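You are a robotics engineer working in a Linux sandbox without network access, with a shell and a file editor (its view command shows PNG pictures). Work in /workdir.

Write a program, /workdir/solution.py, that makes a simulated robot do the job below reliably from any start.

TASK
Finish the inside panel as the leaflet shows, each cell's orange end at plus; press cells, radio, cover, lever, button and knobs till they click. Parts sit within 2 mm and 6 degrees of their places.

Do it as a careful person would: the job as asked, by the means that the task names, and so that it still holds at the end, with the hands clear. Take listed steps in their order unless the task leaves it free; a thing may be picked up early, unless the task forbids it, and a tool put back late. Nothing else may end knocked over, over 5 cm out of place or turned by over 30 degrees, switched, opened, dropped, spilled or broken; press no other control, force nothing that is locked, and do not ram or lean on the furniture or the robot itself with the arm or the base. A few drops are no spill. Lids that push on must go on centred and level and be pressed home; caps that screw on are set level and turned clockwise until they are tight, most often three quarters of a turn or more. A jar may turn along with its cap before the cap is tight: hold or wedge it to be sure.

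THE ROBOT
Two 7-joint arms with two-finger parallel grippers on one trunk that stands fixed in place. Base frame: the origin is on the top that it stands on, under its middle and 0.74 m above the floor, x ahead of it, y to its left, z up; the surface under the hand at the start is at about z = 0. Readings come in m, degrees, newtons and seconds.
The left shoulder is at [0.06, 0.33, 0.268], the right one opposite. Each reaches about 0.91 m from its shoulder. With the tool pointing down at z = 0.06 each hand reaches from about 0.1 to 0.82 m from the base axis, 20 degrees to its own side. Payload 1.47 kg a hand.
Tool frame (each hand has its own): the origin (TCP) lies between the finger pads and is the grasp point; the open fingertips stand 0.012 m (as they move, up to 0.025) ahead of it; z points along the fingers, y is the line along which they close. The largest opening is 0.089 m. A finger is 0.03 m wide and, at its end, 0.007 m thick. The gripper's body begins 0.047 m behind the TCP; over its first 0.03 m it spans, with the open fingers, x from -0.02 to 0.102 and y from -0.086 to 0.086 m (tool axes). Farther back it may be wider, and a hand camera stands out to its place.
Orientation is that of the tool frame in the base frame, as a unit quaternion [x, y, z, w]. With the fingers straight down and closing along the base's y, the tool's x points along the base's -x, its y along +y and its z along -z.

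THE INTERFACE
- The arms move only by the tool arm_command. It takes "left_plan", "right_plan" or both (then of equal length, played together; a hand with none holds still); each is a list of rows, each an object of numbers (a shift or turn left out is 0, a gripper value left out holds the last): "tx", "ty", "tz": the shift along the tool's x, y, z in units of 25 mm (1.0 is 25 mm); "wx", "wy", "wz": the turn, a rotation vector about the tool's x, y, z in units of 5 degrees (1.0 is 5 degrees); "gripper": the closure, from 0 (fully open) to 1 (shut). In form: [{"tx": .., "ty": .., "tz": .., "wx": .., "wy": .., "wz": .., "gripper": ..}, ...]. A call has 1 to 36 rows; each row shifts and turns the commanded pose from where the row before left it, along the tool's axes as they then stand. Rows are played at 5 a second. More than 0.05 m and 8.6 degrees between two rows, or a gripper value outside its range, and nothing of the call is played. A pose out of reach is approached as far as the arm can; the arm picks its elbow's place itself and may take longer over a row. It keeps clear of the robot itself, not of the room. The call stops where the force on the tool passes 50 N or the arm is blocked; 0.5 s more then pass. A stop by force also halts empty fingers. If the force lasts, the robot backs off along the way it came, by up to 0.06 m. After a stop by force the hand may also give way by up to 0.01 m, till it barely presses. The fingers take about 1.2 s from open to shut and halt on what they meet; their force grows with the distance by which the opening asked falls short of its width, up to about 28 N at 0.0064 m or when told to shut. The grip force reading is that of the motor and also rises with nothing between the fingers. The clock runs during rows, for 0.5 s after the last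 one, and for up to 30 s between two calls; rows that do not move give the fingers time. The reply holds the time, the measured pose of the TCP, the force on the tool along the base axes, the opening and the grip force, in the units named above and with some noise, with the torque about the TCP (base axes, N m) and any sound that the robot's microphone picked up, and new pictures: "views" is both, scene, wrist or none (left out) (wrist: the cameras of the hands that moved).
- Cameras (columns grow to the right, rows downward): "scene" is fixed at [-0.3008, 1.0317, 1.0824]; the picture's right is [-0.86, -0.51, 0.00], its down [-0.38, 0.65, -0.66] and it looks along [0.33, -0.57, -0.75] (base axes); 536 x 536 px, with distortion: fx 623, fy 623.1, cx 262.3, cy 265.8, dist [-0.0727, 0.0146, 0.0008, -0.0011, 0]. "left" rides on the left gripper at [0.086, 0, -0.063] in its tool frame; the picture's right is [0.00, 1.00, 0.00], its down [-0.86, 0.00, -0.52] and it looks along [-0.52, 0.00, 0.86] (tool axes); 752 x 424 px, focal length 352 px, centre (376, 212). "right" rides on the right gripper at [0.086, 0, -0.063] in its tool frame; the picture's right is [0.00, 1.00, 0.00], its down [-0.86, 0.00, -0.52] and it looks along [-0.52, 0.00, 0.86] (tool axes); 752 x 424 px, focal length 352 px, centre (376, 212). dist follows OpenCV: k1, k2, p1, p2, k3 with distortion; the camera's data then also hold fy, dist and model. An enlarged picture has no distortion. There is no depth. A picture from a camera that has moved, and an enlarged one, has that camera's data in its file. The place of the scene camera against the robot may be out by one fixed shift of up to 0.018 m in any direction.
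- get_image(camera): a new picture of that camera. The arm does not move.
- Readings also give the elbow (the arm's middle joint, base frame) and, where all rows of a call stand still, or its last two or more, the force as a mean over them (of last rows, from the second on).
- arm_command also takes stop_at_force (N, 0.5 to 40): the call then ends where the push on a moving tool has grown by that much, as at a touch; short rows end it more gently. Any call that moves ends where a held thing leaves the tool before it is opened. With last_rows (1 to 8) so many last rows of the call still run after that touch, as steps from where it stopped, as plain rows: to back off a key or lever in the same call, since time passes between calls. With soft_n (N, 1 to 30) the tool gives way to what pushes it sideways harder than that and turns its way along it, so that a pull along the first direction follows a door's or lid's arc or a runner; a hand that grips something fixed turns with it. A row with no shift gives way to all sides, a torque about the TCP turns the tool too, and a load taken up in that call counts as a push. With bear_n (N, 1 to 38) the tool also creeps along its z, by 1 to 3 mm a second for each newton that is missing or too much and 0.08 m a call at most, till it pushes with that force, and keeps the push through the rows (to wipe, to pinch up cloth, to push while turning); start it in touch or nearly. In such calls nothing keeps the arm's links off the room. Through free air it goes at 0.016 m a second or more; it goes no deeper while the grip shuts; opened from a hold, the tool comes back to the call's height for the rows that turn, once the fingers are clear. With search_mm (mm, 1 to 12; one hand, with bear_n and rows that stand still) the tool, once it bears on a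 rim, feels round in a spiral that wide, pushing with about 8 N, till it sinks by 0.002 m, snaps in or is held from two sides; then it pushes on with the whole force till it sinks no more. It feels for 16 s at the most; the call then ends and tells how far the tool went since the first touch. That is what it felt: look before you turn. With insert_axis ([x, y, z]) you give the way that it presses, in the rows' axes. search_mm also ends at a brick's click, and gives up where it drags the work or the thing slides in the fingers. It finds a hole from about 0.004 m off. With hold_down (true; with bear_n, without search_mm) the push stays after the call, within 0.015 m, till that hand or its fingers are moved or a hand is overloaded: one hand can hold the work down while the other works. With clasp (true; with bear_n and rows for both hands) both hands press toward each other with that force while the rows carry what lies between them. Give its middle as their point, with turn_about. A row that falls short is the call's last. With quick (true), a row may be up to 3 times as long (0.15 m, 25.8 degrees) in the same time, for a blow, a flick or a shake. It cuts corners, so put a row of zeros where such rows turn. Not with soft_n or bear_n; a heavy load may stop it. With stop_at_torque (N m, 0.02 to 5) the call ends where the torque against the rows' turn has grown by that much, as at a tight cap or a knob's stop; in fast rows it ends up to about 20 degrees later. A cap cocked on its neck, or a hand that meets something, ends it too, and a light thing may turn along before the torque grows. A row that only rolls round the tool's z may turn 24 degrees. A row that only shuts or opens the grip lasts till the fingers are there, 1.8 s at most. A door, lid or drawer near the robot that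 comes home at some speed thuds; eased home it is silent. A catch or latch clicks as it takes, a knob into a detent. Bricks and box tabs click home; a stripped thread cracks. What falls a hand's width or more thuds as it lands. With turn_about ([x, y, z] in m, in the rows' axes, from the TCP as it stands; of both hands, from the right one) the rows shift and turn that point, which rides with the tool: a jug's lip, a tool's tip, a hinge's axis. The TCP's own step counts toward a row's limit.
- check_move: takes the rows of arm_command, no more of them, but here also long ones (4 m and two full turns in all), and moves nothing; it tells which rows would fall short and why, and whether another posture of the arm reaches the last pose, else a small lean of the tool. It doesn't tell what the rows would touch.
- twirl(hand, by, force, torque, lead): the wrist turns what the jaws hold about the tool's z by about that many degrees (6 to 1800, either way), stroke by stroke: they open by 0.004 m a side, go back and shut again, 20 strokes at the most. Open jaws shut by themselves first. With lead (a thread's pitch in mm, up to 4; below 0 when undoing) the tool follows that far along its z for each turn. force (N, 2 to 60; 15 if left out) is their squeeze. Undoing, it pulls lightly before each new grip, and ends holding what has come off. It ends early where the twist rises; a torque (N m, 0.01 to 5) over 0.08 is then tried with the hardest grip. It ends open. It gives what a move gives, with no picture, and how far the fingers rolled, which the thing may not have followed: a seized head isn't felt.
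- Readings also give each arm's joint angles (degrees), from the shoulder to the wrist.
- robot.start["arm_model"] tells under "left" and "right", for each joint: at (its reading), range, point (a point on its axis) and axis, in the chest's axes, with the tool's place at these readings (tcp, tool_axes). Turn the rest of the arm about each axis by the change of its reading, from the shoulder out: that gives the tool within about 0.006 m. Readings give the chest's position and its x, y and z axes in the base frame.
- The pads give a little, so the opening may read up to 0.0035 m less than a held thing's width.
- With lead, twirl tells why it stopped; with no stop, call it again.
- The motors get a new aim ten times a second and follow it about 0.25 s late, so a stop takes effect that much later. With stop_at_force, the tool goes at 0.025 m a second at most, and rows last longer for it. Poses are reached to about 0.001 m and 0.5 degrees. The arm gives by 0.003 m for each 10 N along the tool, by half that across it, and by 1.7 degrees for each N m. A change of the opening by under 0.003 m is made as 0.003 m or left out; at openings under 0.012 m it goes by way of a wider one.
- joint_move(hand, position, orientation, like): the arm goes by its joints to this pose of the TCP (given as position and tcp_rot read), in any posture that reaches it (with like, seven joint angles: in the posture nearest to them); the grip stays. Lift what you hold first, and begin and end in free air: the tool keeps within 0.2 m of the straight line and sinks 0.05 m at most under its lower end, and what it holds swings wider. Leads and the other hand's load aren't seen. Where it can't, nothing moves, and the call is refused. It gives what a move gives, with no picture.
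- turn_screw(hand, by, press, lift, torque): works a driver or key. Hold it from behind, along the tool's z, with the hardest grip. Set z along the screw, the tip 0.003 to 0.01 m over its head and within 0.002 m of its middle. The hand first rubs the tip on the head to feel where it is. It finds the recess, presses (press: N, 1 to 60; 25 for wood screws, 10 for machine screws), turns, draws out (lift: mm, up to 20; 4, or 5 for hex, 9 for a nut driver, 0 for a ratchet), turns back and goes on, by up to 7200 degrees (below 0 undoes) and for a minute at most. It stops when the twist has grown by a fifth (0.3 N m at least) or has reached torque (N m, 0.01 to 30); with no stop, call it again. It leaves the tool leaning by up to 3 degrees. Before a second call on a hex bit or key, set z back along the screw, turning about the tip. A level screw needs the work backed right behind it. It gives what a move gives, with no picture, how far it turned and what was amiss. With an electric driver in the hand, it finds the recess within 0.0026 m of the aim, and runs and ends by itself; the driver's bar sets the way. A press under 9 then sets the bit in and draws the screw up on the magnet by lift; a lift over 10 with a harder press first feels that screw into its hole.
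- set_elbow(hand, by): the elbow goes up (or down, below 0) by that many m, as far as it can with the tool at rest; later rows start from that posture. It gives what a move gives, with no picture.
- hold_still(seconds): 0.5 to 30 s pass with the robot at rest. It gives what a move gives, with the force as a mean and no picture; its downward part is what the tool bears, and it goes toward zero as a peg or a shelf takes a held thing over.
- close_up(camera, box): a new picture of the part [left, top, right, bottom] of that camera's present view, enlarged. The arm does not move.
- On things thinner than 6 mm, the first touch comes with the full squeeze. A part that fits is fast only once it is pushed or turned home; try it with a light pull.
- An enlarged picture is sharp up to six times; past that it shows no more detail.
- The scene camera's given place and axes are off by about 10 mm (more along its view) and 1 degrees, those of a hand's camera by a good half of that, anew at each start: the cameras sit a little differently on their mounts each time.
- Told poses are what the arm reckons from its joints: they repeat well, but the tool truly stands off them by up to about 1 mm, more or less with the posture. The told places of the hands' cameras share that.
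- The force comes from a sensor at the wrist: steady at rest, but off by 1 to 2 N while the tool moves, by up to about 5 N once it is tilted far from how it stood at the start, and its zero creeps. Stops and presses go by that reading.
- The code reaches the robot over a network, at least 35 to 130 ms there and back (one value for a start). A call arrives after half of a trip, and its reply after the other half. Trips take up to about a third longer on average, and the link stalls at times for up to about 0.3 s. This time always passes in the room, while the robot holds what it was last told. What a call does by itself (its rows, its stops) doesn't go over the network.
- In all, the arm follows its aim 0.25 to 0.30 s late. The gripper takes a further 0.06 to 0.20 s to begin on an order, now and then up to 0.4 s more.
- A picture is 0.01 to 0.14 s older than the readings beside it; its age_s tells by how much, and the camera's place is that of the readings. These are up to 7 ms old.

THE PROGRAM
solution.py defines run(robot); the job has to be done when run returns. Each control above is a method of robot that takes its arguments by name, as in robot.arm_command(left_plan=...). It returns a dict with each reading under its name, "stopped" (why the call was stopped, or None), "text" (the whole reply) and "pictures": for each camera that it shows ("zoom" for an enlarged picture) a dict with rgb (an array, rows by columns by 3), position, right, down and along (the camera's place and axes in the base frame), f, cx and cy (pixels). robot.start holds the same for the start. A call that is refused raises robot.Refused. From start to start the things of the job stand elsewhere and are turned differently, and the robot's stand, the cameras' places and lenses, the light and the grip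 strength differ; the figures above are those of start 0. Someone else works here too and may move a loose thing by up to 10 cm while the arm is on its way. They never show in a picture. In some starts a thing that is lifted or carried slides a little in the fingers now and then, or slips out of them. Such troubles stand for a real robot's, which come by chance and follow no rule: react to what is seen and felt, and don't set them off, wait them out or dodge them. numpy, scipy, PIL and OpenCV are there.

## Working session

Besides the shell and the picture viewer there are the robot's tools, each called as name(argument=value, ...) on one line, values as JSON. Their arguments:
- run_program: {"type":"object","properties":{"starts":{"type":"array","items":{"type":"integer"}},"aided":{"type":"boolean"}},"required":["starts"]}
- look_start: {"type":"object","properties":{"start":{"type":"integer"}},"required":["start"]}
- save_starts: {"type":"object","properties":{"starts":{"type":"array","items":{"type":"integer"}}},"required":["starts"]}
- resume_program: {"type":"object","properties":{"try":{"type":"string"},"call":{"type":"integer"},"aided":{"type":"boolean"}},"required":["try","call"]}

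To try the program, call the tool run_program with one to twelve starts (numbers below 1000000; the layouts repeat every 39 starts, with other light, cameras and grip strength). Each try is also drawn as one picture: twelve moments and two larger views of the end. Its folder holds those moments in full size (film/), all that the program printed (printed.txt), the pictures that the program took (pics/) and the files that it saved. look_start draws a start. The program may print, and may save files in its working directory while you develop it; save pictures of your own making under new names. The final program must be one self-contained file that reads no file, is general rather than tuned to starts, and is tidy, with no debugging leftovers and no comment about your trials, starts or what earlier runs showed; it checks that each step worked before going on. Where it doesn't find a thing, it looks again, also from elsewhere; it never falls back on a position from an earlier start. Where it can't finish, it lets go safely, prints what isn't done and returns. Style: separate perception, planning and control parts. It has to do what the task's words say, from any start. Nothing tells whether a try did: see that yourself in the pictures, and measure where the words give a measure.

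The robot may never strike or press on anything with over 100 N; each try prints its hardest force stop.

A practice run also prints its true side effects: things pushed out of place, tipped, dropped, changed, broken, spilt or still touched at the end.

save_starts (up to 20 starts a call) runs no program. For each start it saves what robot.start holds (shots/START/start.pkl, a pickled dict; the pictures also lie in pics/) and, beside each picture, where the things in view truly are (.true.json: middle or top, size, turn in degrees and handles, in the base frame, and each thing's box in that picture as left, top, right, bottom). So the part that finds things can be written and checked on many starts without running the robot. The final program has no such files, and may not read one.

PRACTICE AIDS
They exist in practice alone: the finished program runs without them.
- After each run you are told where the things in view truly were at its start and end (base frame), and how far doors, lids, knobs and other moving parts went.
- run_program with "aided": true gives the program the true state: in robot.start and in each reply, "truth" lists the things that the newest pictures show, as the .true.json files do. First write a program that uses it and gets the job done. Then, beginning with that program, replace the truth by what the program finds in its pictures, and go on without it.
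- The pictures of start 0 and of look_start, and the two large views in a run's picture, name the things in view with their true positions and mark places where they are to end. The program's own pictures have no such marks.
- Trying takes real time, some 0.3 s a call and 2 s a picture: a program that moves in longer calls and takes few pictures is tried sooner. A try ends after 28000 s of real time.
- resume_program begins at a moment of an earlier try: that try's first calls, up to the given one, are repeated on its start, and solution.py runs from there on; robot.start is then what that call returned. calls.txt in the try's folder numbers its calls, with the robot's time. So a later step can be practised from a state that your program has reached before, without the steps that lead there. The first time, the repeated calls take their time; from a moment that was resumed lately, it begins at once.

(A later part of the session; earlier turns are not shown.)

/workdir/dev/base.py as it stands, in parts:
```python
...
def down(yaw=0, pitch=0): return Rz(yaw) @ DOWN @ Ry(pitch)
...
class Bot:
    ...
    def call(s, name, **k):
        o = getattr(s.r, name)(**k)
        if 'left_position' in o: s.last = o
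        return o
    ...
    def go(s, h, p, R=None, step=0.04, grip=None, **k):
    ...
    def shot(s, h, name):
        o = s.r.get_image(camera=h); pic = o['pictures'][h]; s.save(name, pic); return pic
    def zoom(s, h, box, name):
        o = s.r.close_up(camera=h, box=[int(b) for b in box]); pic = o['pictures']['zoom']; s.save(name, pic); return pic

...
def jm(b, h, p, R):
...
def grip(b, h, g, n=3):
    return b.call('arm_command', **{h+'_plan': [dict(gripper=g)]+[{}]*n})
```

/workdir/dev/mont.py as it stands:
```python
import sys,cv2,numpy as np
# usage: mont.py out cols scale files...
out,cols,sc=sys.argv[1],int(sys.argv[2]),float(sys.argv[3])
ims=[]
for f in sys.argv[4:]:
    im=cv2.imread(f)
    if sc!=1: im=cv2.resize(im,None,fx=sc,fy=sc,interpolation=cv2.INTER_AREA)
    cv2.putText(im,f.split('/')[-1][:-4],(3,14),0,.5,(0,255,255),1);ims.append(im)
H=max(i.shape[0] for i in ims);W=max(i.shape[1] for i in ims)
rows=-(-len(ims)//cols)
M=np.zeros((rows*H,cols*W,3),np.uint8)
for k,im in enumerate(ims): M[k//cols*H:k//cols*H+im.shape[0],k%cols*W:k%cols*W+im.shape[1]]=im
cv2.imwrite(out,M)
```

run_program(starts=[0])

```text
start 0: the program ran to its end; ended at 84 s after 60 calls; force stops 0; side effects: none; picture: runs/006_start0/film.png
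truly, at the start (base frame, m): cell carrier middle [0.352, 0.03, 0.011], turned -75.0 degrees; return spring cassette middle [0.327, 0.156, 0.009], turned 177.0 degrees; lever spindle middle [0.092, 0.589, 0.025], turned -96.0 degrees; radio module middle [0.373, 0.336, 0.005], turned 11.0 degrees; alkaline cell middle [0.097, -0.002, 0.012], turned -83.0 degrees; alkaline cell middle [0.103, -0.05, 0.012], turned 97.0 degrees; alkaline cell middle [0.109, -0.097, 0.012], turned 97.0 degrees; alkaline cell middle [0.114, -0.145, 0.012], turned -83.0 degrees; cell cover middle [0.474, -0.198, 0.009], turned 94.0 degrees; paddle lever middle [0.371, 0.569, 0.01], turned 160.0 degrees; lever button middle [0.025, 0.247, 0.007], turned 122.0 degrees; thumb turn knob middle [0.341, 0.437, 0.013], turned -135.0 degrees; privacy turn knob middle [0.299, 0.25, 0.013], turned 165.0 degrees; inside panel leaflet middle [0.547, 0.148, 0.133], turned -95.0 degrees; inside panel housing middle [0.22, 0.2, 0.022], turned -90.0 degrees; lever parts board middle [0.118, 0.511, 0.013], turned -96.0 degrees
truly, at the end (base frame, m): cell carrier middle [0.352, 0.03, 0.011], turned -75.0 degrees; return spring cassette middle [0.327, 0.156, 0.009], turned 177.0 degrees; lever spindle middle [0.092, 0.589, 0.025], turned -96.0 degrees; radio module middle [0.373, 0.336, 0.005], turned 11.0 degrees; alkaline cell middle [0.097, -0.002, 0.012], turned -83.0 degrees; alkaline cell middle [0.103, -0.05, 0.012], turned 97.0 degrees; alkaline cell middle [0.109, -0.097, 0.012], turned 97.0 degrees; alkaline cell middle [0.114, -0.145, 0.012], turned -83.0 degrees; cell cover middle [0.474, -0.198, 0.009], turned 94.0 degrees; paddle lever middle [0.371, 0.569, 0.01], turned 160.0 degrees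; lever button middle [0.025, 0.247, 0.007], turned 122.0 degrees; thumb turn knob middle [0.341, 0.437, 0.013], turned -135.0 degrees; privacy turn knob middle [0.299, 0.25, 0.013], turned 165.0 degrees; inside panel housing middle [0.22, 0.2, 0.022], turned -90.0 degrees; inside panel leaflet middle [0.547, 0.148, 0.133], turned -95.0 degrees; cell board middle [0.106, -0.074, 0.005], turned -83.0 degrees
8.] got [  28.   -0.   -6.   94.    4.   95. -158.] t 41.4
jm left [0.342 0.1   0.22 ] err [-0.2  0.4 -0.1] None like [  47.  -35.    3.  159.  -40.   39. -103.] got [  46.  -36.    4.  159.  -40.   39. -103.] t 43.7
jm left [0.446 0.074 0.345] err [ 0.7  0.1 -0.4] None like [ 31.  -3.   3. 101.   0.  82. -97.] got [ 32.  -3.   1. 101.   0.  82. -96.] t 46.0
jm left [0.446 0.226 0.345] err [-0.  -0.  -0.1] None like [ 15. -15.  -0. 113.  -0.  82. 145.] got [ 14. -15.   1. 114.   0.  82. 145.] t 51.8
real 60.45532703399658
jm left [0.3  0.45 0.25] err [-0.2  0.6 -0.8] None like [-26. -42.  -0. 149.  -0.  73. 154.] got [-28. -42.   1. 149.   1.  73. 152.] t 53.7
jm right [ 0.33 -0.09  0.1 ] err [ 0.1  0.2 -0.2] None like [  41.   -8.    1.  149.    0.   39. -139.] got [  36.   -8.    5.  149.    1.   39. -140.] t 59.8
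jm left [0.33  0.112 0.201] err [0.1 0.  0.1] None like [  8. -27.   1. 161.  72.  64.  52.] got [  8. -27.   0. 161.  72.  64.  52.] t 62.7
go right [ 0.33 -0.09  0.1 ] err mm [-0.2  0.1  0.2] deg 0.47 None q [80.9, -10.6, -39.8, 149.4, -11.4, 39.3, -174.4] F [-0.1, 0.6, 0.4] t 65.0
go right [ 0.33 -0.09  0.1 ] err mm [ 0.   0.  -1.1] deg 0.52 None q [131.8, -84.1, -77.5, 142.0, -76.0, 92.9, -175.3] F [-0.2, 0.4, -0.1] t 67.0
0 0.0888 0.1 [0.3301, -0.09, 0.0998] 68.6
0.2 0.0708 0.1 [0.33, -0.09, 0.0998] 70.8
0.4 0.0528 0.1 [0.33, -0.09, 0.0997] 73.0
0.6 0.036 0.0 [0.33, -0.0899, 0.0997] 75.2
0.7 0.0268 0.0 [0.33, -0.0899, 0.0997] 77.1
0.8 0.018 0.0 [0.33, -0.0899, 0.0996] 79.1
0.9 0.008 0.0 [0.33, -0.0899, 0.0996] 81.3
1 0.0 22.7 [0.33, -0.0899, 0.0996] 83.5
clock: 83.5
left_position: [0.3301, 0.1116, 0.201]
left_tcp_rot: [0.616, 0.616, -0.348, 0.347]
left_contact_force: [-0.3, 0.2, -0.1]
left_mean force: [-0.34, 0.21, -0.21]
left_wrist_torque: [-0.03, -0.02, 0.03]
left_finger_gap: 0.0888
left_grip_force: 0.1
left_joint angles: [7.8, -26.9, 0.5, 161.4, 71.6, 63.5, 52.3]
left_elbow: [-0.0247, 0.341, 0.5529]
right_position: [0.33, -0.0899, 0.0996]
right_tcp_rot: [-0.707, 0.707, 0.002, -0.003]
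right_contact_force: [-0.5, 0.6, 0.1]
right_mean force: [-0.48, 0.59, 0.08]
right_wrist_torque: [-0.07, -0.07, 0.01]
right_finger_gap: 0.0
right_grip_force: 22.7
right_joint angles: [131.9, -83.8, -77.4, 141.9, -75.8, 92.9, -175.2]
right_elbow: [0.2918, -0.5121, 0.311]
right joints allow a turn about the tool's z of: [360.0, 0.0]
chest position: [-0.0002, 0.0001, 0.268]
chest axes: [[1.0, 0.0, 0.0], [0.0, 1.0, 0.0], [0.0, 0.0, 1.0]]
real 106.32585430145264
```

```bash
cd /workdir; D=$(ls -d runs/* | tail -1); cat $D/printed.txt | head -32; python3 dev/mont.py dev/m1.png 3 0.85 $D/gside*.png $D/gfront.png $D/gfront_0.png $D/gfront_0.6.png $D/gfront_1.png $D/gown_0.png $D/gown_0.7.png $D/gown_1.png
```

```text
jm left [0.25 0.6  0.3 ] err [-0.7  0.1 -0.5] None like [-52. -29.  -3. 132.  -1.  77. 126.] got [-51. -29.  -3. 132.  -2.  77. 127.] t 1.4
jm right [0.356 0.15  0.278] err [ 0.1  0.3 -0.2] None like [  61.   10.    4.  100.  -21.   63. -106.] got [  54.   10.   11.  100.  -22.   63. -106.] t 2.9
jm right [0.39  0.081 0.29 ] err [-0.  -0.   0.6] None like [  59.   -1.   -6.  112.   -7.   55. -153.] got [  51.   -1.    3.  112.   -7.   55. -153.] t 4.9
jm right [0.39  0.219 0.29 ] err [ 0.4  0.4 -0. ] None like [ 67.  38.  -5.  55. -12.  89. -86.] got [ 67.  38.  -4.  55. -13.  88. -86.] t 7.3
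REFUSED right [0.454 0.15  0.359] None it found no way there; nothing moved
jm right [0.342 0.1   0.22 ] err [-0.  -0.2 -0.2] None like [ 58.   1.  10. 124. -45.  49. -84.] got [ 61.   1.   6. 124. -45.  49. -84.] t 9.9
jm right [0.446 0.074 0.345] err [-0.2 -0.4 -0.1] None like [ 74.  20. -36.  76.  12.  88. 169.] got [ 73.  19. -34.  76.  11.  87. 170.] t 16.1
REFUSED right [0.446 0.226 0.345] None it found no way there; nothing moved
jm right [ 0.25 -0.6   0.3 ] err [-0.6 -0.5  0.3] None like [-52. -29.  -3. 132.  -1.  77. 126.] got [-52. -29.  -3. 132.  -1.  77. 126.] t 19.8
jm left [0.356 0.15  0.278] err [ 0.1 -0.3 -0.2] None like [  35.  -39.    2.  148.  -13.   56. -137.] got [  37.  -39.    1.  148.  -14.   56. -136.] t 25.9
jm left [0.39  0.081 0.29 ] err [ 0.1 -0.3  0.4] None like [  43.  -16.    1.  125.  -15.   68. -100.] got [  42.  -16.    2.  125.  -15.   68. -101.] t 27.7
jm left [0.39  0.219 0.29 ] err [0.3 0.3 0.3] None like [ 19. -38.  -2. 144.   2.  59. 166.] got [ 16. -38.   0. 144.   4.  59. 165.] t 34.0
jm left [0.454 0.15  0.359] err [-0.2  0.   0.3] None like [  25.   -0.   -2.   94.    4.   95. -158.] got [  28.   -0.   -6.   94.    4.   95. -158.] t 41.4
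jm left [0.342 0.1   0.22 ] err [-0.2  0.4 -0.1] None like [  47.  -35.    3.  159.  -40.   39. -103.] got [  46.  -36.    4.  159.  -40.   39. -103.] t 43.7
jm left [0.446 0.074 0.345] err [ 0.7  0.1 -0.4] None like [ 31.  -3.   3. 101.   0.  82. -97.] got [ 32.  -3.   1. 101.   0.  82. -96.] t 46.0
jm left [0.446 0.226 0.345] err [-0.  -0.  -0.1] None like [ 15. -15.  -0. 113.  -0.  82. 145.] got [ 14. -15.   1. 114.   0.  82. 145.] t 51.8
real 60.45532703399658
jm left [0.3  0.45 0.25] err [-0.2  0.6 -0.8] None like [-26. -42.  -0. 149.  -0.  73. 154.] got [-28. -42.   1. 149.   1.  73. 152.] t 53.7
jm right [ 0.33 -0.09  0.1 ] err [ 0.1  0.2 -0.2] None like [  41.   -8.    1.  149.    0.   39. -139.] got [  36.   -8.    5.  149.    1.   39. -140.] t 59.8
jm left [0.33  0.112 0.201] err [0.1 0.  0.1] None like [  8. -27.   1. 161.  72.  64.  52.] got [  8. -27.   0. 161.  72.  64.  52.] t 62.7
go right [ 0.33 -0.09  0.1 ] err mm [-0.2  0.1  0.2] deg 0.47 None q [80.9, -10.6, -39.8, 149.4, -11.4, 39.3, -174.4] F [-0.1, 0.6, 0.4] t 65.0
go right [ 0.33 -0.09  0.1 ] err mm [ 0.   0.  -1.1] deg 0.52 None q [131.8, -84.1, -77.5, 142.0, -76.0, 92.9, -175.3] F [-0.2, 0.4, -0.1] t 67.0
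0 0.0888 0.1 [0.3301, -0.09, 0.0998] 68.6
0.2 0.0708 0.1 [0.33, -0.09, 0.0998] 70.8
0.4 0.0528 0.1 [0.33, -0.09, 0.0997] 73.0
0.6 0.036 0.0 [0.33, -0.0899, 0.0997] 75.2
0.7 0.0268 0.0 [0.33, -0.0899, 0.0997] 77.1
0.8 0.018 0.0 [0.33, -0.0899, 0.0996] 79.1
0.9 0.008 0.0 [0.33, -0.0899, 0.0996] 81.3
1 0.0 22.7 [0.33, -0.0899, 0.0996] 83.5
clock: 83.5
left_position: [0.3301, 0.1116, 0.201]
```

View /workdir/dev/m1.png

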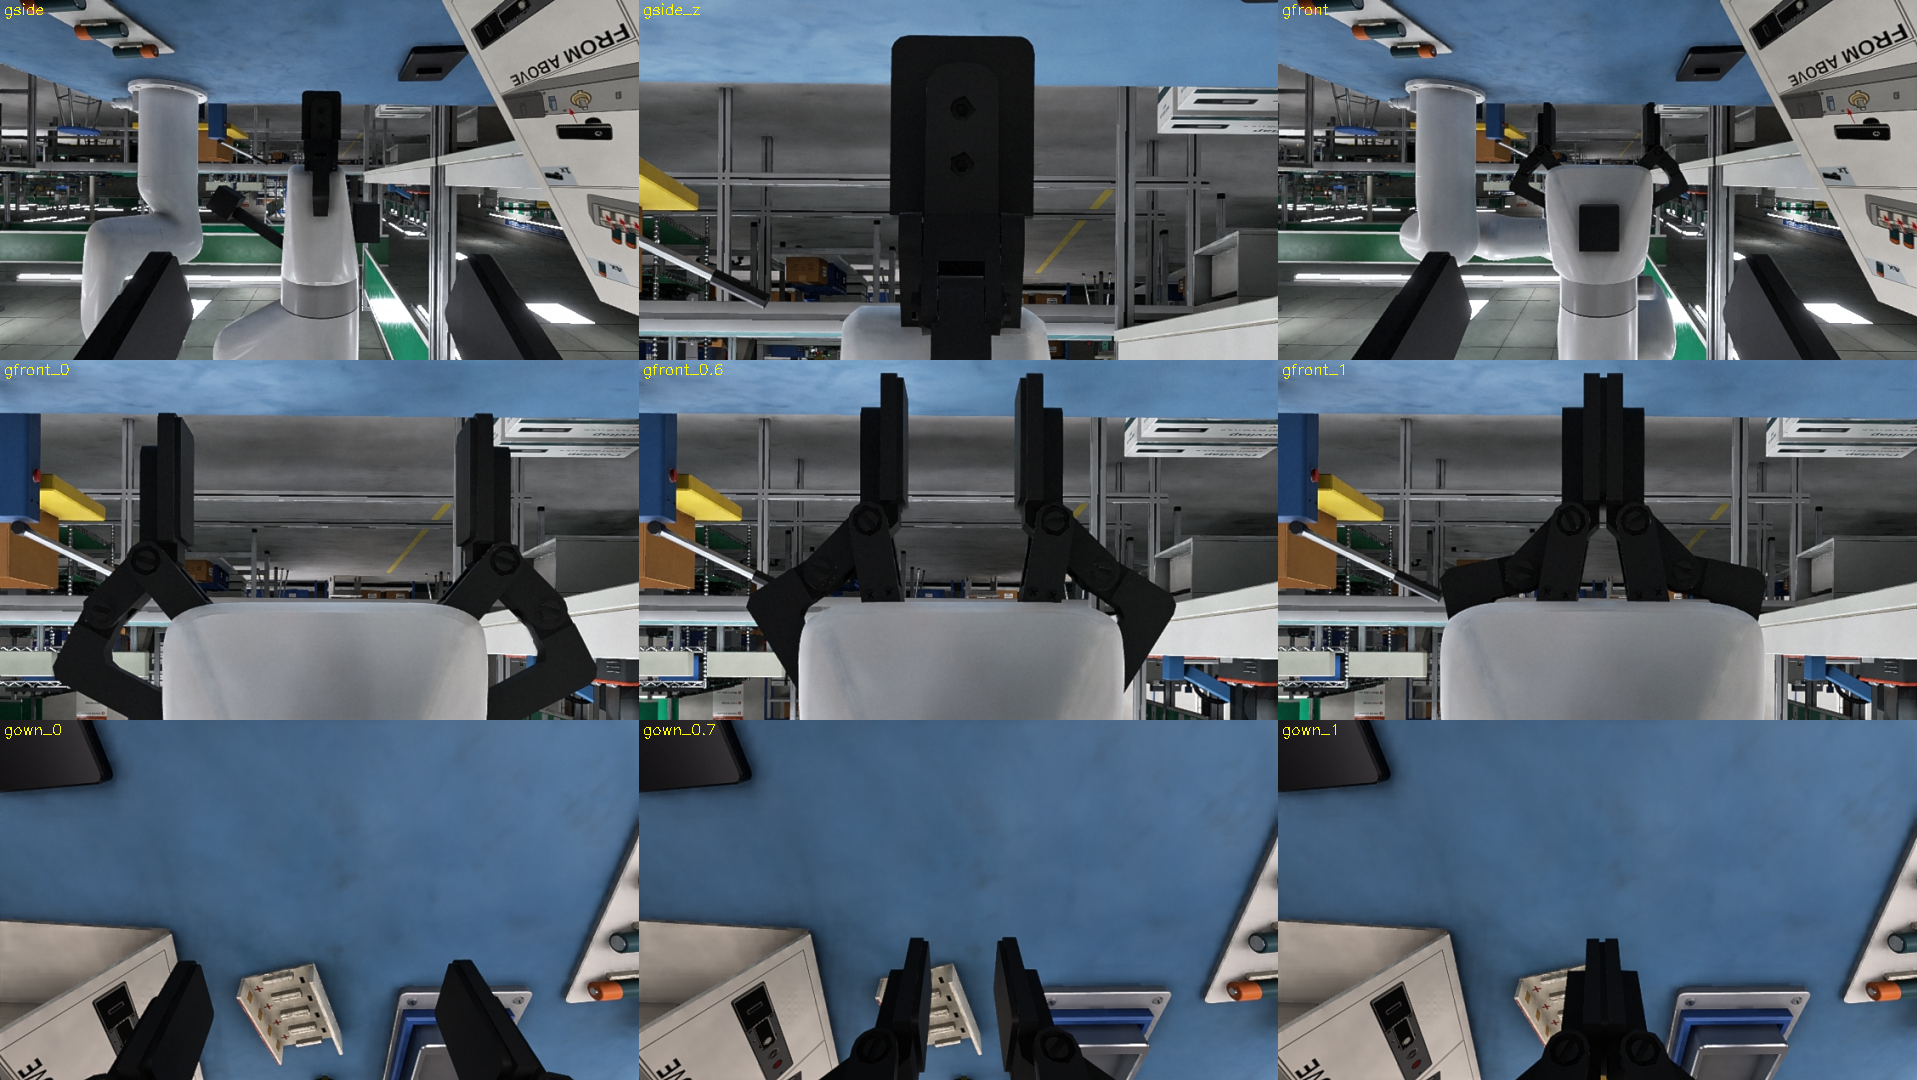

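```bash
cd /workdir; cat > dev/ba.py <<'E'
import pickle,glob,numpy as np,cv2,sys
from scipy.spatial.transform import Rotation as Rot
from scipy.optimize import least_squares
np.set_printoptions(precision=3,suppress=True,linewidth=160)
D='runs/006_start0'
res={}
for h in('right','left'):
    pics=[pickle.load(open(f,'rb'))['pic'] for f in sorted(glob.glob(f'{D}/cal_{h}_*.pkl'))]
    sift=cv2.SIFT_create(3000,contrastThreshold=0.02,enable_precise_upscale=True)
    K=[sift.detectAndCompute(cv2.cvtColor(p['rgb'],cv2.COLOR_RGB2GRAY),None) for p in pics]
    def cam(p):
        R=np.array([p['right'],p['down'],p['along']]).T;U,_,V=np.linalg.svd(R);return np.array(p['position']),U@V
    C=[cam(p) for p in pics]
    pairs=[]
    for i in range(len(pics)):
        for j in range(i):
            m=[a for a,b in cv2.BFMatcher().knnMatch(K[i][1],K[j][1],k=2) if a.distance<.7*b.distance]
            a=np.array([K[i][0][x.queryIdx].pt for x in m])+.5;b=np.array([K[j][0][x.trainIdx].pt for x in m])+.5
            r=lambda u:np.c_[(u-[376,212])/351.5,np.ones(len(u))]
            if len(m)>10:pairs.append((i,j,r(a),r(b)))
    n=len(pics)
    def resid(x,prior=True):
        dR=Rot.from_rotvec(x[3:6]).as_matrix();out=[]
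        cs=[(t+R@x[:3]+x[6+6*k:9+6*k],Rot.from_rotvec(x[9+6*k:12+6*k]).as_matrix()@R@dR) for k,(t,R) in enumerate(C)]
        for i,j,a,b in pairs:
            da=a@cs[i][1].T;db=b@cs[j][1].T;t=cs[j][0]-cs[i][0]
            na=np.cross(t,da);nb=np.cross(t,db)
            out.append((na*db).sum(1)/np.sqrt((na**2).sum(1)+(nb**2).sum(1))*351.5)
        return out
    def f(x,keep):
        r=np.concatenate(resid(x))[keep]/0.2
        pr=x[6:].reshape(-1,6)/[.0003,.0003,.0003,.0007,.0007,.0007]
        return np.r_[np.sign(r)*np.sqrt(np.log1p(r**2)),pr.ravel(),x[:3]/.005,x[3:6]/.01]
    x=np.zeros(6+6*n);keep=np.abs(np.concatenate(resid(x)))<15
    x[:6]=least_squares(lambda y:np.concatenate(resid(np.r_[y,np.zeros(6*n)]))[keep],x[:6],loss='cauchy',f_scale=1,x_scale=.001).x
    r=np.concatenate(resid(x));keep=np.abs(r)<2;print(h,'rigid',x[:3]*1000,np.degrees(x[3:6]),keep.sum(),np.median(np.abs(r[keep])))
    s=least_squares(f,x,args=(keep,),x_scale=.001);x=s.x
    sd=np.sqrt(np.diag(np.linalg.inv(s.jac.T@s.jac)))
    r=np.concatenate(resid(x));print(h,x[:3]*1000,np.degrees(x[3:6]),np.median(np.abs(r[keep])),'sd',sd[:3]*1000,np.degrees(sd[3:6]))
    print(x[6:].reshape(-1,6)*[1000,1000,1000,57,57,57])
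    res[h]=x[:6]
pickle.dump(res,open('dev/mount0.pkl','wb'))
E
python3 dev/ba.py
```

```text
right rigid [-1.809  1.278 -6.022] [-0.305 -0.057  0.193] 1440 0.2715256210120226
right [-1.754  1.358 -4.793] [-0.324  0.055  0.187] 0.15180487835318146 sd [0.632 0.734 1.851] [0.052 0.092 0.089]
[[ 0.201 -0.355 -0.236 -0.058  0.031 -0.05 ]
 [-0.016 -0.14   0.224  0.019 -0.009  0.012]
 [-0.013  0.391  0.039  0.033 -0.006  0.044]
 [-0.059 -0.065  0.16   0.007 -0.023  0.003]
 [-0.114  0.169 -0.185  0.009  0.004 -0.014]]
left rigid [-0.23   0.495  8.485] [ 0.151 -0.101 -0.626] 2753 0.280732091885909
left [-0.376  0.877  6.725] [ 0.199 -0.034 -0.423] 0.1637654767019782 sd [0.342 0.435 1.626] [0.034 0.049 0.054]
[[ 0.1   -0.22   0.049  0.007 -0.016 -0.013]
 [ 0.043  0.032  0.219 -0.002 -0.023  0.001]
 [-0.159  0.013  0.126  0.005  0.004  0.019]
 [-0.022  0.323  0.237 -0.001  0.001 -0.017]
 [ 0.022 -0.233 -0.142 -0.027 -0.01  -0.017]
 [-0.082  0.056 -0.361  0.007  0.029 -0.008]
 [ 0.097  0.031 -0.128  0.025  0.013  0.017]]
```

```bash
cd /workdir; cat > dev/rect.py <<'E'
import pickle,numpy as np,cv2
from scipy.spatial.transform import Rotation as Rot
np.set_printoptions(precision=3,suppress=True,linewidth=160)
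M=pickle.load(open('/workdir/dev/mount0.pkl','rb'))
def load(f,h,mount=None):
    d=pickle.load(open(f,'rb'));p=d['pic']
    R=np.array([p['right'],p['down'],p['along']]).T;U,_,V=np.linalg.svd(R);R=U@V
    x=M[h] if mount is None else mount
    return dict(rgb=p['rgb'],t=np.array(p['position'])+R@x[:3],R=R@Rot.from_rotvec(x[3:]).as_matrix(),f=p['f'],c=np.array([p['cx'],p['cy']]),last=d['last'])
def proj(c,P):
    q=(P-c['t'])@c['R'];return q[...,:2]/q[...,2:]*c['f']+c['c']-.5
def rect(c,o,u,v,ur,vr,s=10,gamma=1,grid=5,title=''):
    o,u,v=map(lambda a:np.array(a,float),(o,u,v))
    U,V=np.meshgrid(np.arange(ur[0]*s,ur[1]*s)/s,np.arange(vr[0]*s,vr[1]*s)/s)
    m=proj(c,o+U[...,None]*u/1000+V[...,None]*v/1000).astype('f')
    im=cv2.remap(c['rgb'],m[...,0],m[...,1],cv2.INTER_CUBIC)
    im=(255*(im/255.)**gamma).astype(np.uint8)[:,:,::-1].copy()
    if grid:
      for a in range(int(np.ceil(ur[0]/grid))*grid,ur[1],grid):
        for b in range(int(np.ceil(vr[0]/grid))*grid,vr[1],grid):
            cv2.drawMarker(im,(int((a-ur[0])*s),int((b-vr[0])*s)),(0,255,0),cv2.MARKER_CROSS,5 if (a%(2*grid) or b%(2*grid)) else 9)
        if a%(2*grid)==0: cv2.putText(im,str(a),(int((a-ur[0])*s)-8,12),0,.4,(0,255,255),1)
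      for b in range(int(np.ceil(vr[0]/grid))*grid,vr[1],grid):
        if b%(2*grid)==0: cv2.putText(im,str(b),(0,int((b-vr[0])*s)+4),0,.4,(0,255,255),1)
    cv2.putText(im,title,(30,im.shape[0]-6),0,.5,(255,255,0),1)
    return im
def tile(ims,cols,out):
    H=max(i.shape[0] for i in ims);W=max(i.shape[1] for i in ims);rows=-(-len(ims)//cols)
    M=np.zeros((rows*H,cols*W,3),np.uint8)
    for k,im in enumerate(ims): M[k//cols*H:k//cols*H+im.shape[0],k%cols*W:k%cols*W+im.shape[1]]=im
    cv2.imwrite(out,M)
def tool(c,h):
    return np.array(c['last'][h+'_position']),Rot.from_quat(c['last'][h+'_tcp_rot']).as_matrix()
E
python3 - <<'E'
import sys;sys.path.insert(0,'/workdir/dev');from rect import *
D='/workdir/runs/006_start0/'
ims=[]
c=load(D+'gside_z.pkl','left');p,R=tool(c,'right')
ims.append(rect(c,p+R[:,1]*.051,R[:,0],R[:,2],(-30,30),(-45,30),8,.45,title='side'))
for g in(0,.4,1):
    c=load(D+f'gfront_{g}.pkl','left');p,R=tool(c,'right');gap=c['last']['right_finger_gap']
    ims.append(rect(c,p-R[:,0]*.015+R[:,1]*gap/2,R[:,1],R[:,2],(-15,45),(-45,30),8,.45,title=f'{gap}'))
tile(ims,4,'/workdir/dev/m1.png')
c=load(D+'gside.pkl','left');p,R=tool(c,'right')
a=rect(c,p,R[:,0],R[:,2],(-120,130),(-240,30),2.5,.7,10)
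c=load(D+'gfront.pkl','left');p,R=tool(c,'right')
b=rect(c,p,R[:,1],R[:,2],(-120,130),(-240,30),2.5,.7,10)
tile([a,b],2,'/workdir/dev/m2.png')
E
```

```text
(no output)
```

View /workdir/dev/m1.png

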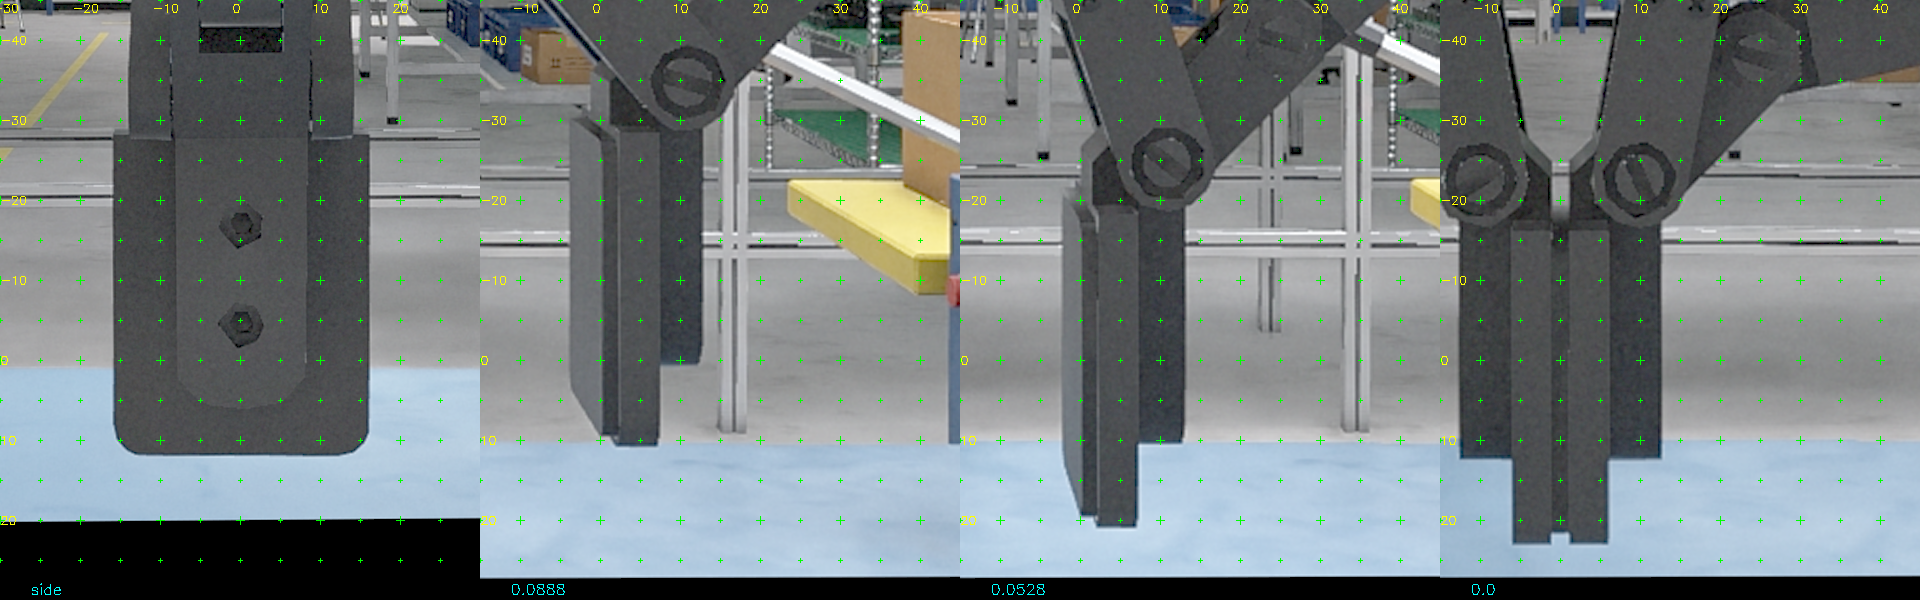

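View /workdir/dev/m2.png

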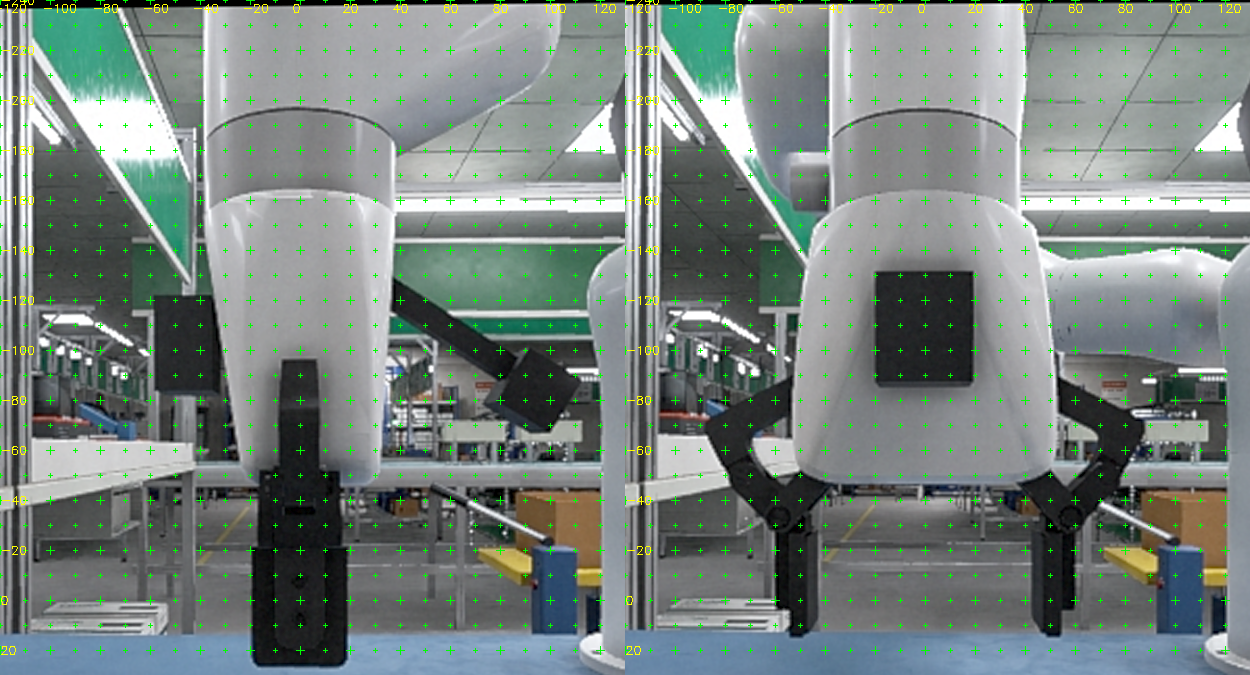

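```bash
cd /workdir
mkdir -p src; cat > src/a_geometry.py <<'E'
"""Assembles the inside panel as its leaflet shows.

Lengths are in millimetres and angles in degrees; poses are 4 x 4 matrices.
The parts of this file: geometry, models, perception, planning, control and the job.
"""
import itertools
from dataclasses import dataclass, field

import cv2
import numpy as np
from scipy import ndimage
from scipy.spatial import ConvexHull
from scipy.spatial.transform import Rotation


# ======================================================================================
# Geometry
# ======================================================================================

X, Y, Z = np.eye(3)


def pose(position=(0, 0, 0), rotation=np.eye(3)):
    T = np.eye(4)
    T[:3, :3], T[:3, 3] = rotation, position
    return T


def shift(x=0.0, y=0.0, z=0.0):
    return pose((x, y, z))


def turn(axis, angle):
    return pose(rotation=Rotation.from_rotvec(np.asarray(axis) * angle, degrees=True).as_matrix())


def twist(six):
    """The pose for a shift and a rotation vector."""
    return pose(six[:3], Rotation.from_rotvec(six[3:], degrees=True).as_matrix())


def untwist(T):
    return np.r_[T[:3, 3], Rotation.from_matrix(T[:3, :3]).as_rotvec(degrees=True)]


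def inverse(T):
    return pose(-T[:3, :3].T @ T[:3, 3], T[:3, :3].T)


def carry(T, points):
    return np.asarray(points, float) @ T[:3, :3].T + T[:3, 3]


def norm(v):
    return np.linalg.norm(v, axis=-1)


def unit(v):
    return v / np.maximum(norm(v), 1e-12)[..., None]


def apart(A, B):
    """Distance and angle between two poses."""
    six = untwist(inverse(A) @ B)
    return norm(six[:3]), norm(six[3:])


def tilt_of(direction):
    """Angle between a direction and straight up."""
    return np.degrees(np.arccos(np.clip(direction[2], -1, 1)))


def rectangle(x, y, corner=0.0):
    """Outline of a rectangle about the origin, its corners rounded by the given radius."""
    if not corner:
        return np.array([[x, y], [-x, y], [-x, -y], [x, -y]]) / 2
    angles = np.radians([90 * k + a for k in range(4) for a in (0, 30, 60, 90)])
    centres = np.repeat(rectangle(x - 2 * corner, y - 2 * corner), 4, axis=0)
    return centres + corner * np.c_[np.cos(angles), np.sin(angles)]


def circle(diameter, sides=24):
    angles = np.arange(sides) * 2 * np.pi / sides
    return diameter / 2 * np.c_[np.cos(angles), np.sin(angles)]


def at_height(outline, z):
    return np.c_[outline, np.full(len(outline), float(z))]


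def loft(*layers):
    """Corners of the convex solid through the given (outline, height) layers."""
    return np.concatenate([at_height(outline, z) for outline, z in layers])


def prism(outline, low, high):
    return loft((outline, low), (outline, high))


def block(xs, ys, zs):
    return np.array(list(itertools.product(xs, ys, zs)), float)


class Solid:
    """A convex solid with its faces and edges."""

    def __init__(self, corners):
        hull = ConvexHull(corners)
        self.corners = corners[hull.vertices]
        self.planes = np.unique(hull.equations.round(5), axis=0)
        self.edges = []
        for face, neighbours in enumerate(hull.neighbors):
            for k, other in enumerate(neighbours):
                one, two = hull.equations[face, :3], hull.equations[other, :3]
                if other > face and one @ two < 0.9995:
                    self.edges.append((*corners[np.delete(hull.simplices[face], k)], one, two))

    def hides(self, points, eye, skin=0.08):
        """Whether the solid stands between each point and the eye."""
        height = points @ self.planes[:, :3].T + self.planes[:, 3] + skin
        rate = (eye - points) @ self.planes[:, :3].T
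        crossing = -height / np.where(np.abs(rate) < 1e-9, 1e-9, rate)
        enter = np.where(rate <= -1e-9, crossing, 0).max(axis=1)
        leave = np.where(rate > -1e-9, crossing, 1).min(axis=1)
        return enter < leave

    def distance(self, points):
        """A lower bound of the distance to the points, negative inside."""
        return (points @ self.planes[:, :3].T + self.planes[:, 3]).max(axis=-1)


class Shape:
    """Convex solids and outlines drawn on them, sampled into the edge points that a camera can see."""

    def __init__(self, solids, marks=(), spacing=1.0):
        self.solids = [Solid(corners) for corners in solids]
        self.corners = np.concatenate([solid.corners for solid in self.solids])
        self.middle = (self.corners.min(axis=0) + self.corners.max(axis=0)) / 2
        self.radius = norm(self.corners - self.middle).max()
        edges = [(*edge, 0.0) for solid in self.solids for edge in solid.edges]
        for loop, facing in marks:
            edges += [(a, b, facing, facing, 1.5) for a, b in zip(loop, np.roll(loop, -1, axis=0))]
        rows = []
        for a, b, one, two, lift in edges:
            count = int(norm(b - a) / spacing + 0.6)
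            rows += [np.r_[a + (b - a) * (k + 0.5) / count, unit(b - a), one, two, lift] for k in range(count)]
        rows = np.array(rows)
        self.points, self.tangents, self.one, self.two, self.lift = np.split(rows, [3, 6, 9, 12], axis=1)
        self.crease = ((self.one * self.two).sum(axis=1) < 0.8) | (self.lift[:, 0] > 0)

    def hides(self, points, eye, skin=0.08):
        return np.any([solid.hides(points, eye, skin) for solid in self.solids], axis=0)

    def distance(self, points):
        return np.min([solid.distance(points) for solid in self.solids], axis=0)

    def seen_from(self, eye):
        """Indices of the edge points in sight, and which of them lie on the rim of their solid."""
        sight = unit(eye - self.points)
        one, two = (self.one * sight).sum(axis=1) > 0, (self.two * sight).sum(axis=1) > 0
        index = np.flatnonzero(np.where(self.crease, one | two, one ^ two))
        index = index[~self.hides(self.points[index] + self.lift[index] * self.one[index], eye)]
        return index, (one ^ two)[index]
E
cat > src/c1_fit.py <<'E'


# ======================================================================================
# Perception: pictures and the fitting of shapes to them
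# ======================================================================================

class View:
    """A picture with the pose of its camera (x to the right, y down, z along the view)."""

    def __init__(self, picture, correction=np.eye(4)):
        axes = Rotation.from_matrix(np.array([picture[k] for k in ('right', 'down', 'along')]).T).as_matrix()
        self.told = pose(np.array(picture['position']) * 1000, axes)
        self.pose = self.told @ correction
        self.focal = float(picture['f'])
        self.centre = np.array([picture['cx'], picture['cy']]) - 0.5
        self.rgb = np.asarray(picture['rgb'])
        self.size = np.array(self.rgb.shape[1::-1])
        self.tone = 255 * (self.rgb.astype(np.float32) / 255) ** 0.7
        self.blockers = []

    @property
    def eye(self):
        return self.pose[:3, 3]

    def depth(self, points):
        return (points - self.eye) @ self.pose[:3, 2]

    def project(self, points):
        local = (points - self.eye) @ self.pose[:3, :3]
        return local[..., :2] / np.maximum(local[..., 2:], 1.0) * self.focal + self.centre

    def rays(self, pixels):
        flat = (np.asarray(pixels, float) - self.centre) / self.focal
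        return np.concatenate([flat, np.ones_like(flat[..., :1])], axis=-1) @ self.pose[:3, :3].T

    def on_level(self, pixels, z):
        rays = self.rays(pixels)
        return self.eye + rays * ((z - self.eye[2]) / np.minimum(rays[..., 2:], -1e-3))

    def holds(self, pixels, margin=0.0):
        return ((pixels >= margin) & (pixels <= self.size - 1 - margin)).all(axis=-1)

    def blocked(self, points, skin=-0.5):
        """Whether one of the shapes known to be in the picture hides each point."""
        hidden = np.zeros(len(points), bool)
        for shape, T in self.blockers:
            back = inverse(T)
            hidden |= shape.hides(carry(back, points), carry(back, self.eye), skin)
        return hidden

    @staticmethod
    def sample(image, pixels):
        grid = pixels.reshape(len(pixels), -1, 2).astype(np.float32)
        values = cv2.remap(image, grid[..., 0], grid[..., 1], cv2.INTER_LINEAR, borderMode=cv2.BORDER_REPLICATE)
        return values.reshape(*pixels.shape[:-1], *image.shape[2:])

    def edges_near(self, pixels, normals, reach, keep=5):
        """Offsets (pixels along the normals) and weights of the strongest edges near each pixel."""
        offsets = np.arange(-int(reach) - 4, int(reach) + 4.1, 0.5)
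        along = normals[:, ::-1] * [1, -1]
        lines = pixels[:, None] + offsets[:, None] * normals[:, None]
        profile = sum(self.sample(self.tone, lines + k * along[:, None]) for k in (-2, -1, 0, 1, 2)) / 5
        slope = 2 * norm(ndimage.gaussian_filter1d(profile, 1.4, axis=1, order=1))
        before, here, after = slope[:, 5:-7], slope[:, 6:-6], slope[:, 7:-5]
        broad = ndimage.minimum_filter1d(slope, 13, axis=1)[:, 6:-6]
        strength = np.where((here > before) & (here >= after), np.maximum(here - broad - 1.0, 0), 0)
        place = offsets[6:-6] + 0.25 * (before - after) / np.minimum(before - 2 * here + after, -1e-6)
        best = np.argsort(-strength, axis=1)[:, :keep]
        strength = np.take_along_axis(strength, best, axis=1)
        return np.take_along_axis(place, best, axis=1), strength / (strength + 3.0)


@dataclass
class Fit:
    pose: np.ndarray
    support: float              # share of the edges in sight that the pictures confirm
    outline: float              # the same for the outline alone
    information: np.ndarray     # how firmly the pictures hold the pose


def edge_evidence(view, shape, T, frame, reach, most):
    """For the edge points in sight: how they move with the frame, and the picture's edges near them (mm)."""
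    index, rim = shape.seen_from(carry(inverse(T), view.eye))
    points = carry(T, shape.points[index])
    usable = np.flatnonzero(view.holds(view.project(points), 4) & (view.depth(points) > 20))
    usable = usable[~view.blocked(points[usable])]
    usable = usable[np.linspace(0, len(usable) - 1, min(most, len(usable))).astype(int)]
    index, rim, points = index[usable], rim[usable], points[usable]
    pixels = view.project(points)
    along = view.project(points + shape.tangents[index] @ T[:3, :3].T * 0.1) - pixels
    scale = view.focal / view.depth(points)
    usable = norm(along) > 0.02 * scale
    if usable.sum() < 6:
        return None
    rim, points, pixels, scale = rim[usable], points[usable], pixels[usable], scale[usable]
    normals = unit(along[usable])[:, ::-1] * [1, -1]
    motions = [np.broadcast_to(axis, points.shape) for axis in frame[:3, :3].T]
    motions += [np.radians(np.cross(axis, points - frame[:3, 3])) for axis in frame[:3, :3].T]
    rates = np.array([((view.project(points + 0.01 * m) - pixels) * normals).sum(axis=1) for m in motions]).T
    offsets, weights = view.edges_near(pixels, normals, np.clip(reach * np.median(scale), 3, 70))
    return rates * 100 / scale[:, None], offsets / scale[:, None], weights, 1 / scale, rim


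def fit_shape(sights, start, spread, frame=None, reach=3.0, most=400):
    """Moves a shape until its edges lie on those of the pictures.

    sights lists (view, shape) or (view, shape, offset), the offset leading from the fitted pose to the
    shape's pose in that view. spread tells how far the start may be off along and about the frame's axes.
    """
    spread = np.maximum(np.asarray(spread, float), 1e-4)
    local = np.eye(4) if frame is None else inverse(start) @ frame
    random = np.random.default_rng(0)
    T, total = start, np.zeros(6)
    while True:
        found = [edge_evidence(view, shape, (offset[0] if offset else np.eye(4)) @ T,
                               (offset[0] if offset else np.eye(4)) @ T @ local, 1.5 * reach, most)
                 for view, shape, *offset in sights]
        found = [item for item in found if item]
        if not found:
            return Fit(start, 0.0, 0.0, np.zeros((6, 6)))
        rates, offsets, weights, pixel, rim = (np.concatenate(column) for column in zip(*found))
        fine = np.hypot(0.08, 0.45 * pixel)
        steps = np.zeros((1, 6))
        if reach > 0.5:
            steps = random.normal(size=(400, 6)) * spread
            motion = np.sqrt(((steps @ rates.T) ** 2).mean(axis=1))
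            steps *= np.minimum(1, random.uniform(0.1, 0.8, 400) * reach / np.maximum(motion, 1e-6))[:, None]
            steps[0] = 0
        for width, count in zip(np.geomspace(max(reach / 4, 0.1), max(reach / 12, 0.05), 7), (24, 16, 12, 8, 6, 4, 1)):
            sigma = np.maximum(width, fine)
            error = offsets - (steps @ rates.T)[..., None]
            near = weights * np.exp(-0.5 * (error / sigma[:, None]) ** 2)
            merit = near.max(axis=2).sum(axis=1) - 1.5 * (((total + steps) / spread) ** 2).sum(axis=1)
            best = np.argsort(-merit)[:count]
            steps, error, near = steps[best], error[best], near[best]
            share = near.max(axis=2) / sigma ** 2
            pull = (near ** 3 * error).sum(axis=2) / np.maximum((near ** 3).sum(axis=2), 1e-30)
            information = (rates.T * share[:, None]) @ rates / 3
            gradient = (share * pull) @ rates / 3 - (total + steps) / spread ** 2
            steps = steps + np.linalg.solve(information + np.diag(spread ** -2), gradient[..., None])[..., 0]
        T = T @ local @ twist(steps[0]) @ inverse(local)
        total += steps[0]
        if reach <= 0.35:
            agree = (weights * np.exp(-0.5 * (error[0] / np.hypot(0.15, 1.5 * fine)[:, None]) ** 2)).max(axis=1)
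            return Fit(T, agree.mean(), agree[rim].mean() if rim.any() else 0.0, information[0])
        reach = max(reach / 2.2, 0.35)
E
cat > src/b1_hand.py <<'E'


# ======================================================================================
# Models: the hand
# ======================================================================================

FULL_GAP = 88.8
CAMERA = pose((86.2, 0, -62.9), np.array([[0, -0.8567, -0.5158], [1, 0, 0], [0, -0.5158, 0.8567]]))
FOCAL, PICTURE = 351.5, np.array([752, 424])


def tip_reach(gap):
    """How far the fingertips stand ahead of the TCP; the linkage swings them on a circle."""
    return np.sqrt(55.0 ** 2 - (gap / 2 - 9.0) ** 2) - 30.0


def finger_shape(gap, edges_only=False):
    """Both fingers in the tool frame."""
    tip, solids = tip_reach(gap), []
    for side in (1, -1):
        for width, corner, inner, outer, short in ((32, 4, 2, 7, 0), (30, 3, 0, 2, 1.0)):
            plate = prism(rectangle(width, 40 - 2 * short, corner), inner, outer)
            solids.append(np.c_[plate[:, 0], side * (gap / 2 + plate[:, 2]), tip - 20 + plate[:, 1]])
        if not edges_only:
            solids.append(block((-8, 8), side * (gap / 2 + np.array([7, 13.5])), (tip - 50, tip - 7)))
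            solids.append(block((-14, 14), side * (gap / 2 + np.array([2, 18])), (tip - 70, tip - 40)))
    return Shape(solids, spacing=0.7)
E
cat > dev/lib.py <<'E'
import pickle,glob,sys,os,time
for _f in sorted(glob.glob('/workdir/src/*.py')): exec(compile(open(_f).read(),_f,'exec'))
np.set_printoptions(precision=2,suppress=True,linewidth=170)
def loadp(f): return pickle.load(open(f,'rb'))
def draw(view,shape,T,im=None,col=(0,255,0),sc=1,gamma=.7):
    if im is None:
        im=(255*(view.rgb/255.)**gamma).astype(np.uint8)[:,:,::-1].copy()
        if sc!=1: im=cv2.resize(im,None,fx=sc,fy=sc,interpolation=cv2.INTER_CUBIC)
    i,rim=shape.seen_from(carry(inverse(T),view.eye));P=carry(T,shape.points[i]);P=P[~view.blocked(P)]
    for u in (view.project(P)+.5)*sc-.5:
        u=np.round(u).astype(int)
        if 0<=u[0]<im.shape[1] and 0<=u[1]<im.shape[0]: im[u[1],u[0]]=col
    return im
def tile(ims,cols,out='/workdir/dev/m1.png'):
    H=max(i.shape[0] for i in ims);W=max(i.shape[1] for i in ims);rows=-(-len(ims)//cols)
    M=np.zeros((rows*H,cols*W,3),np.uint8)
    for k,im in enumerate(ims): M[k//cols*H:k//cols*H+im.shape[0],k%cols*W:k%cols*W+im.shape[1]]=im
    cv2.imwrite(out,M)
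def label(im,t): cv2.putText(im,str(t),(3,14),0,.45,(0,255,255),1);return im
E
cat > dev/e4.py <<'E'
def run(robot):
    b = Bot(robot)
    for h,y in (('left',.62),('right',-.45)):
        jm(b,h,np.array([0.33,y,0.10]),down(0))
        for g in (0,.3,.6,.85):
            o=grip(b,h,g)
            b.shot(h,f'own_{h}_{g}')
            u=376+351.5*o[h+'_finger_gap']/2/.108
            b.zoom(h,[u-80,245,u+95,345],f'ownz_{h}_{g}_a')
            if g<.7: b.zoom(h,[752-u-95,245,752-u+80,345],f'ownz_{h}_{g}_b')
        for g in (0,.3,.6,.85,1):
            grip(b,h,g); b.go(h,[0.33,y,0.035],down(0))
            p,R=b.pose(h)
            o=b.call('arm_command',**{h+'_plan':[dict(tz=.04)]*30},stop_at_force=3)
            o2=b.call('hold_still',seconds=.5)
            print('TOUCH',h,g,o[h+'_finger_gap'],o[h+'_position'],o[h+'_contact_force'],o['stopped'],o2[h+'_position'],o2[h+'_mean force'])
            b.go(h,[0.33,y,0.05],down(0))
E
cat dev/base.py dev/kin.py dev/e4.py > solution.py
```

```text
(no output)
```

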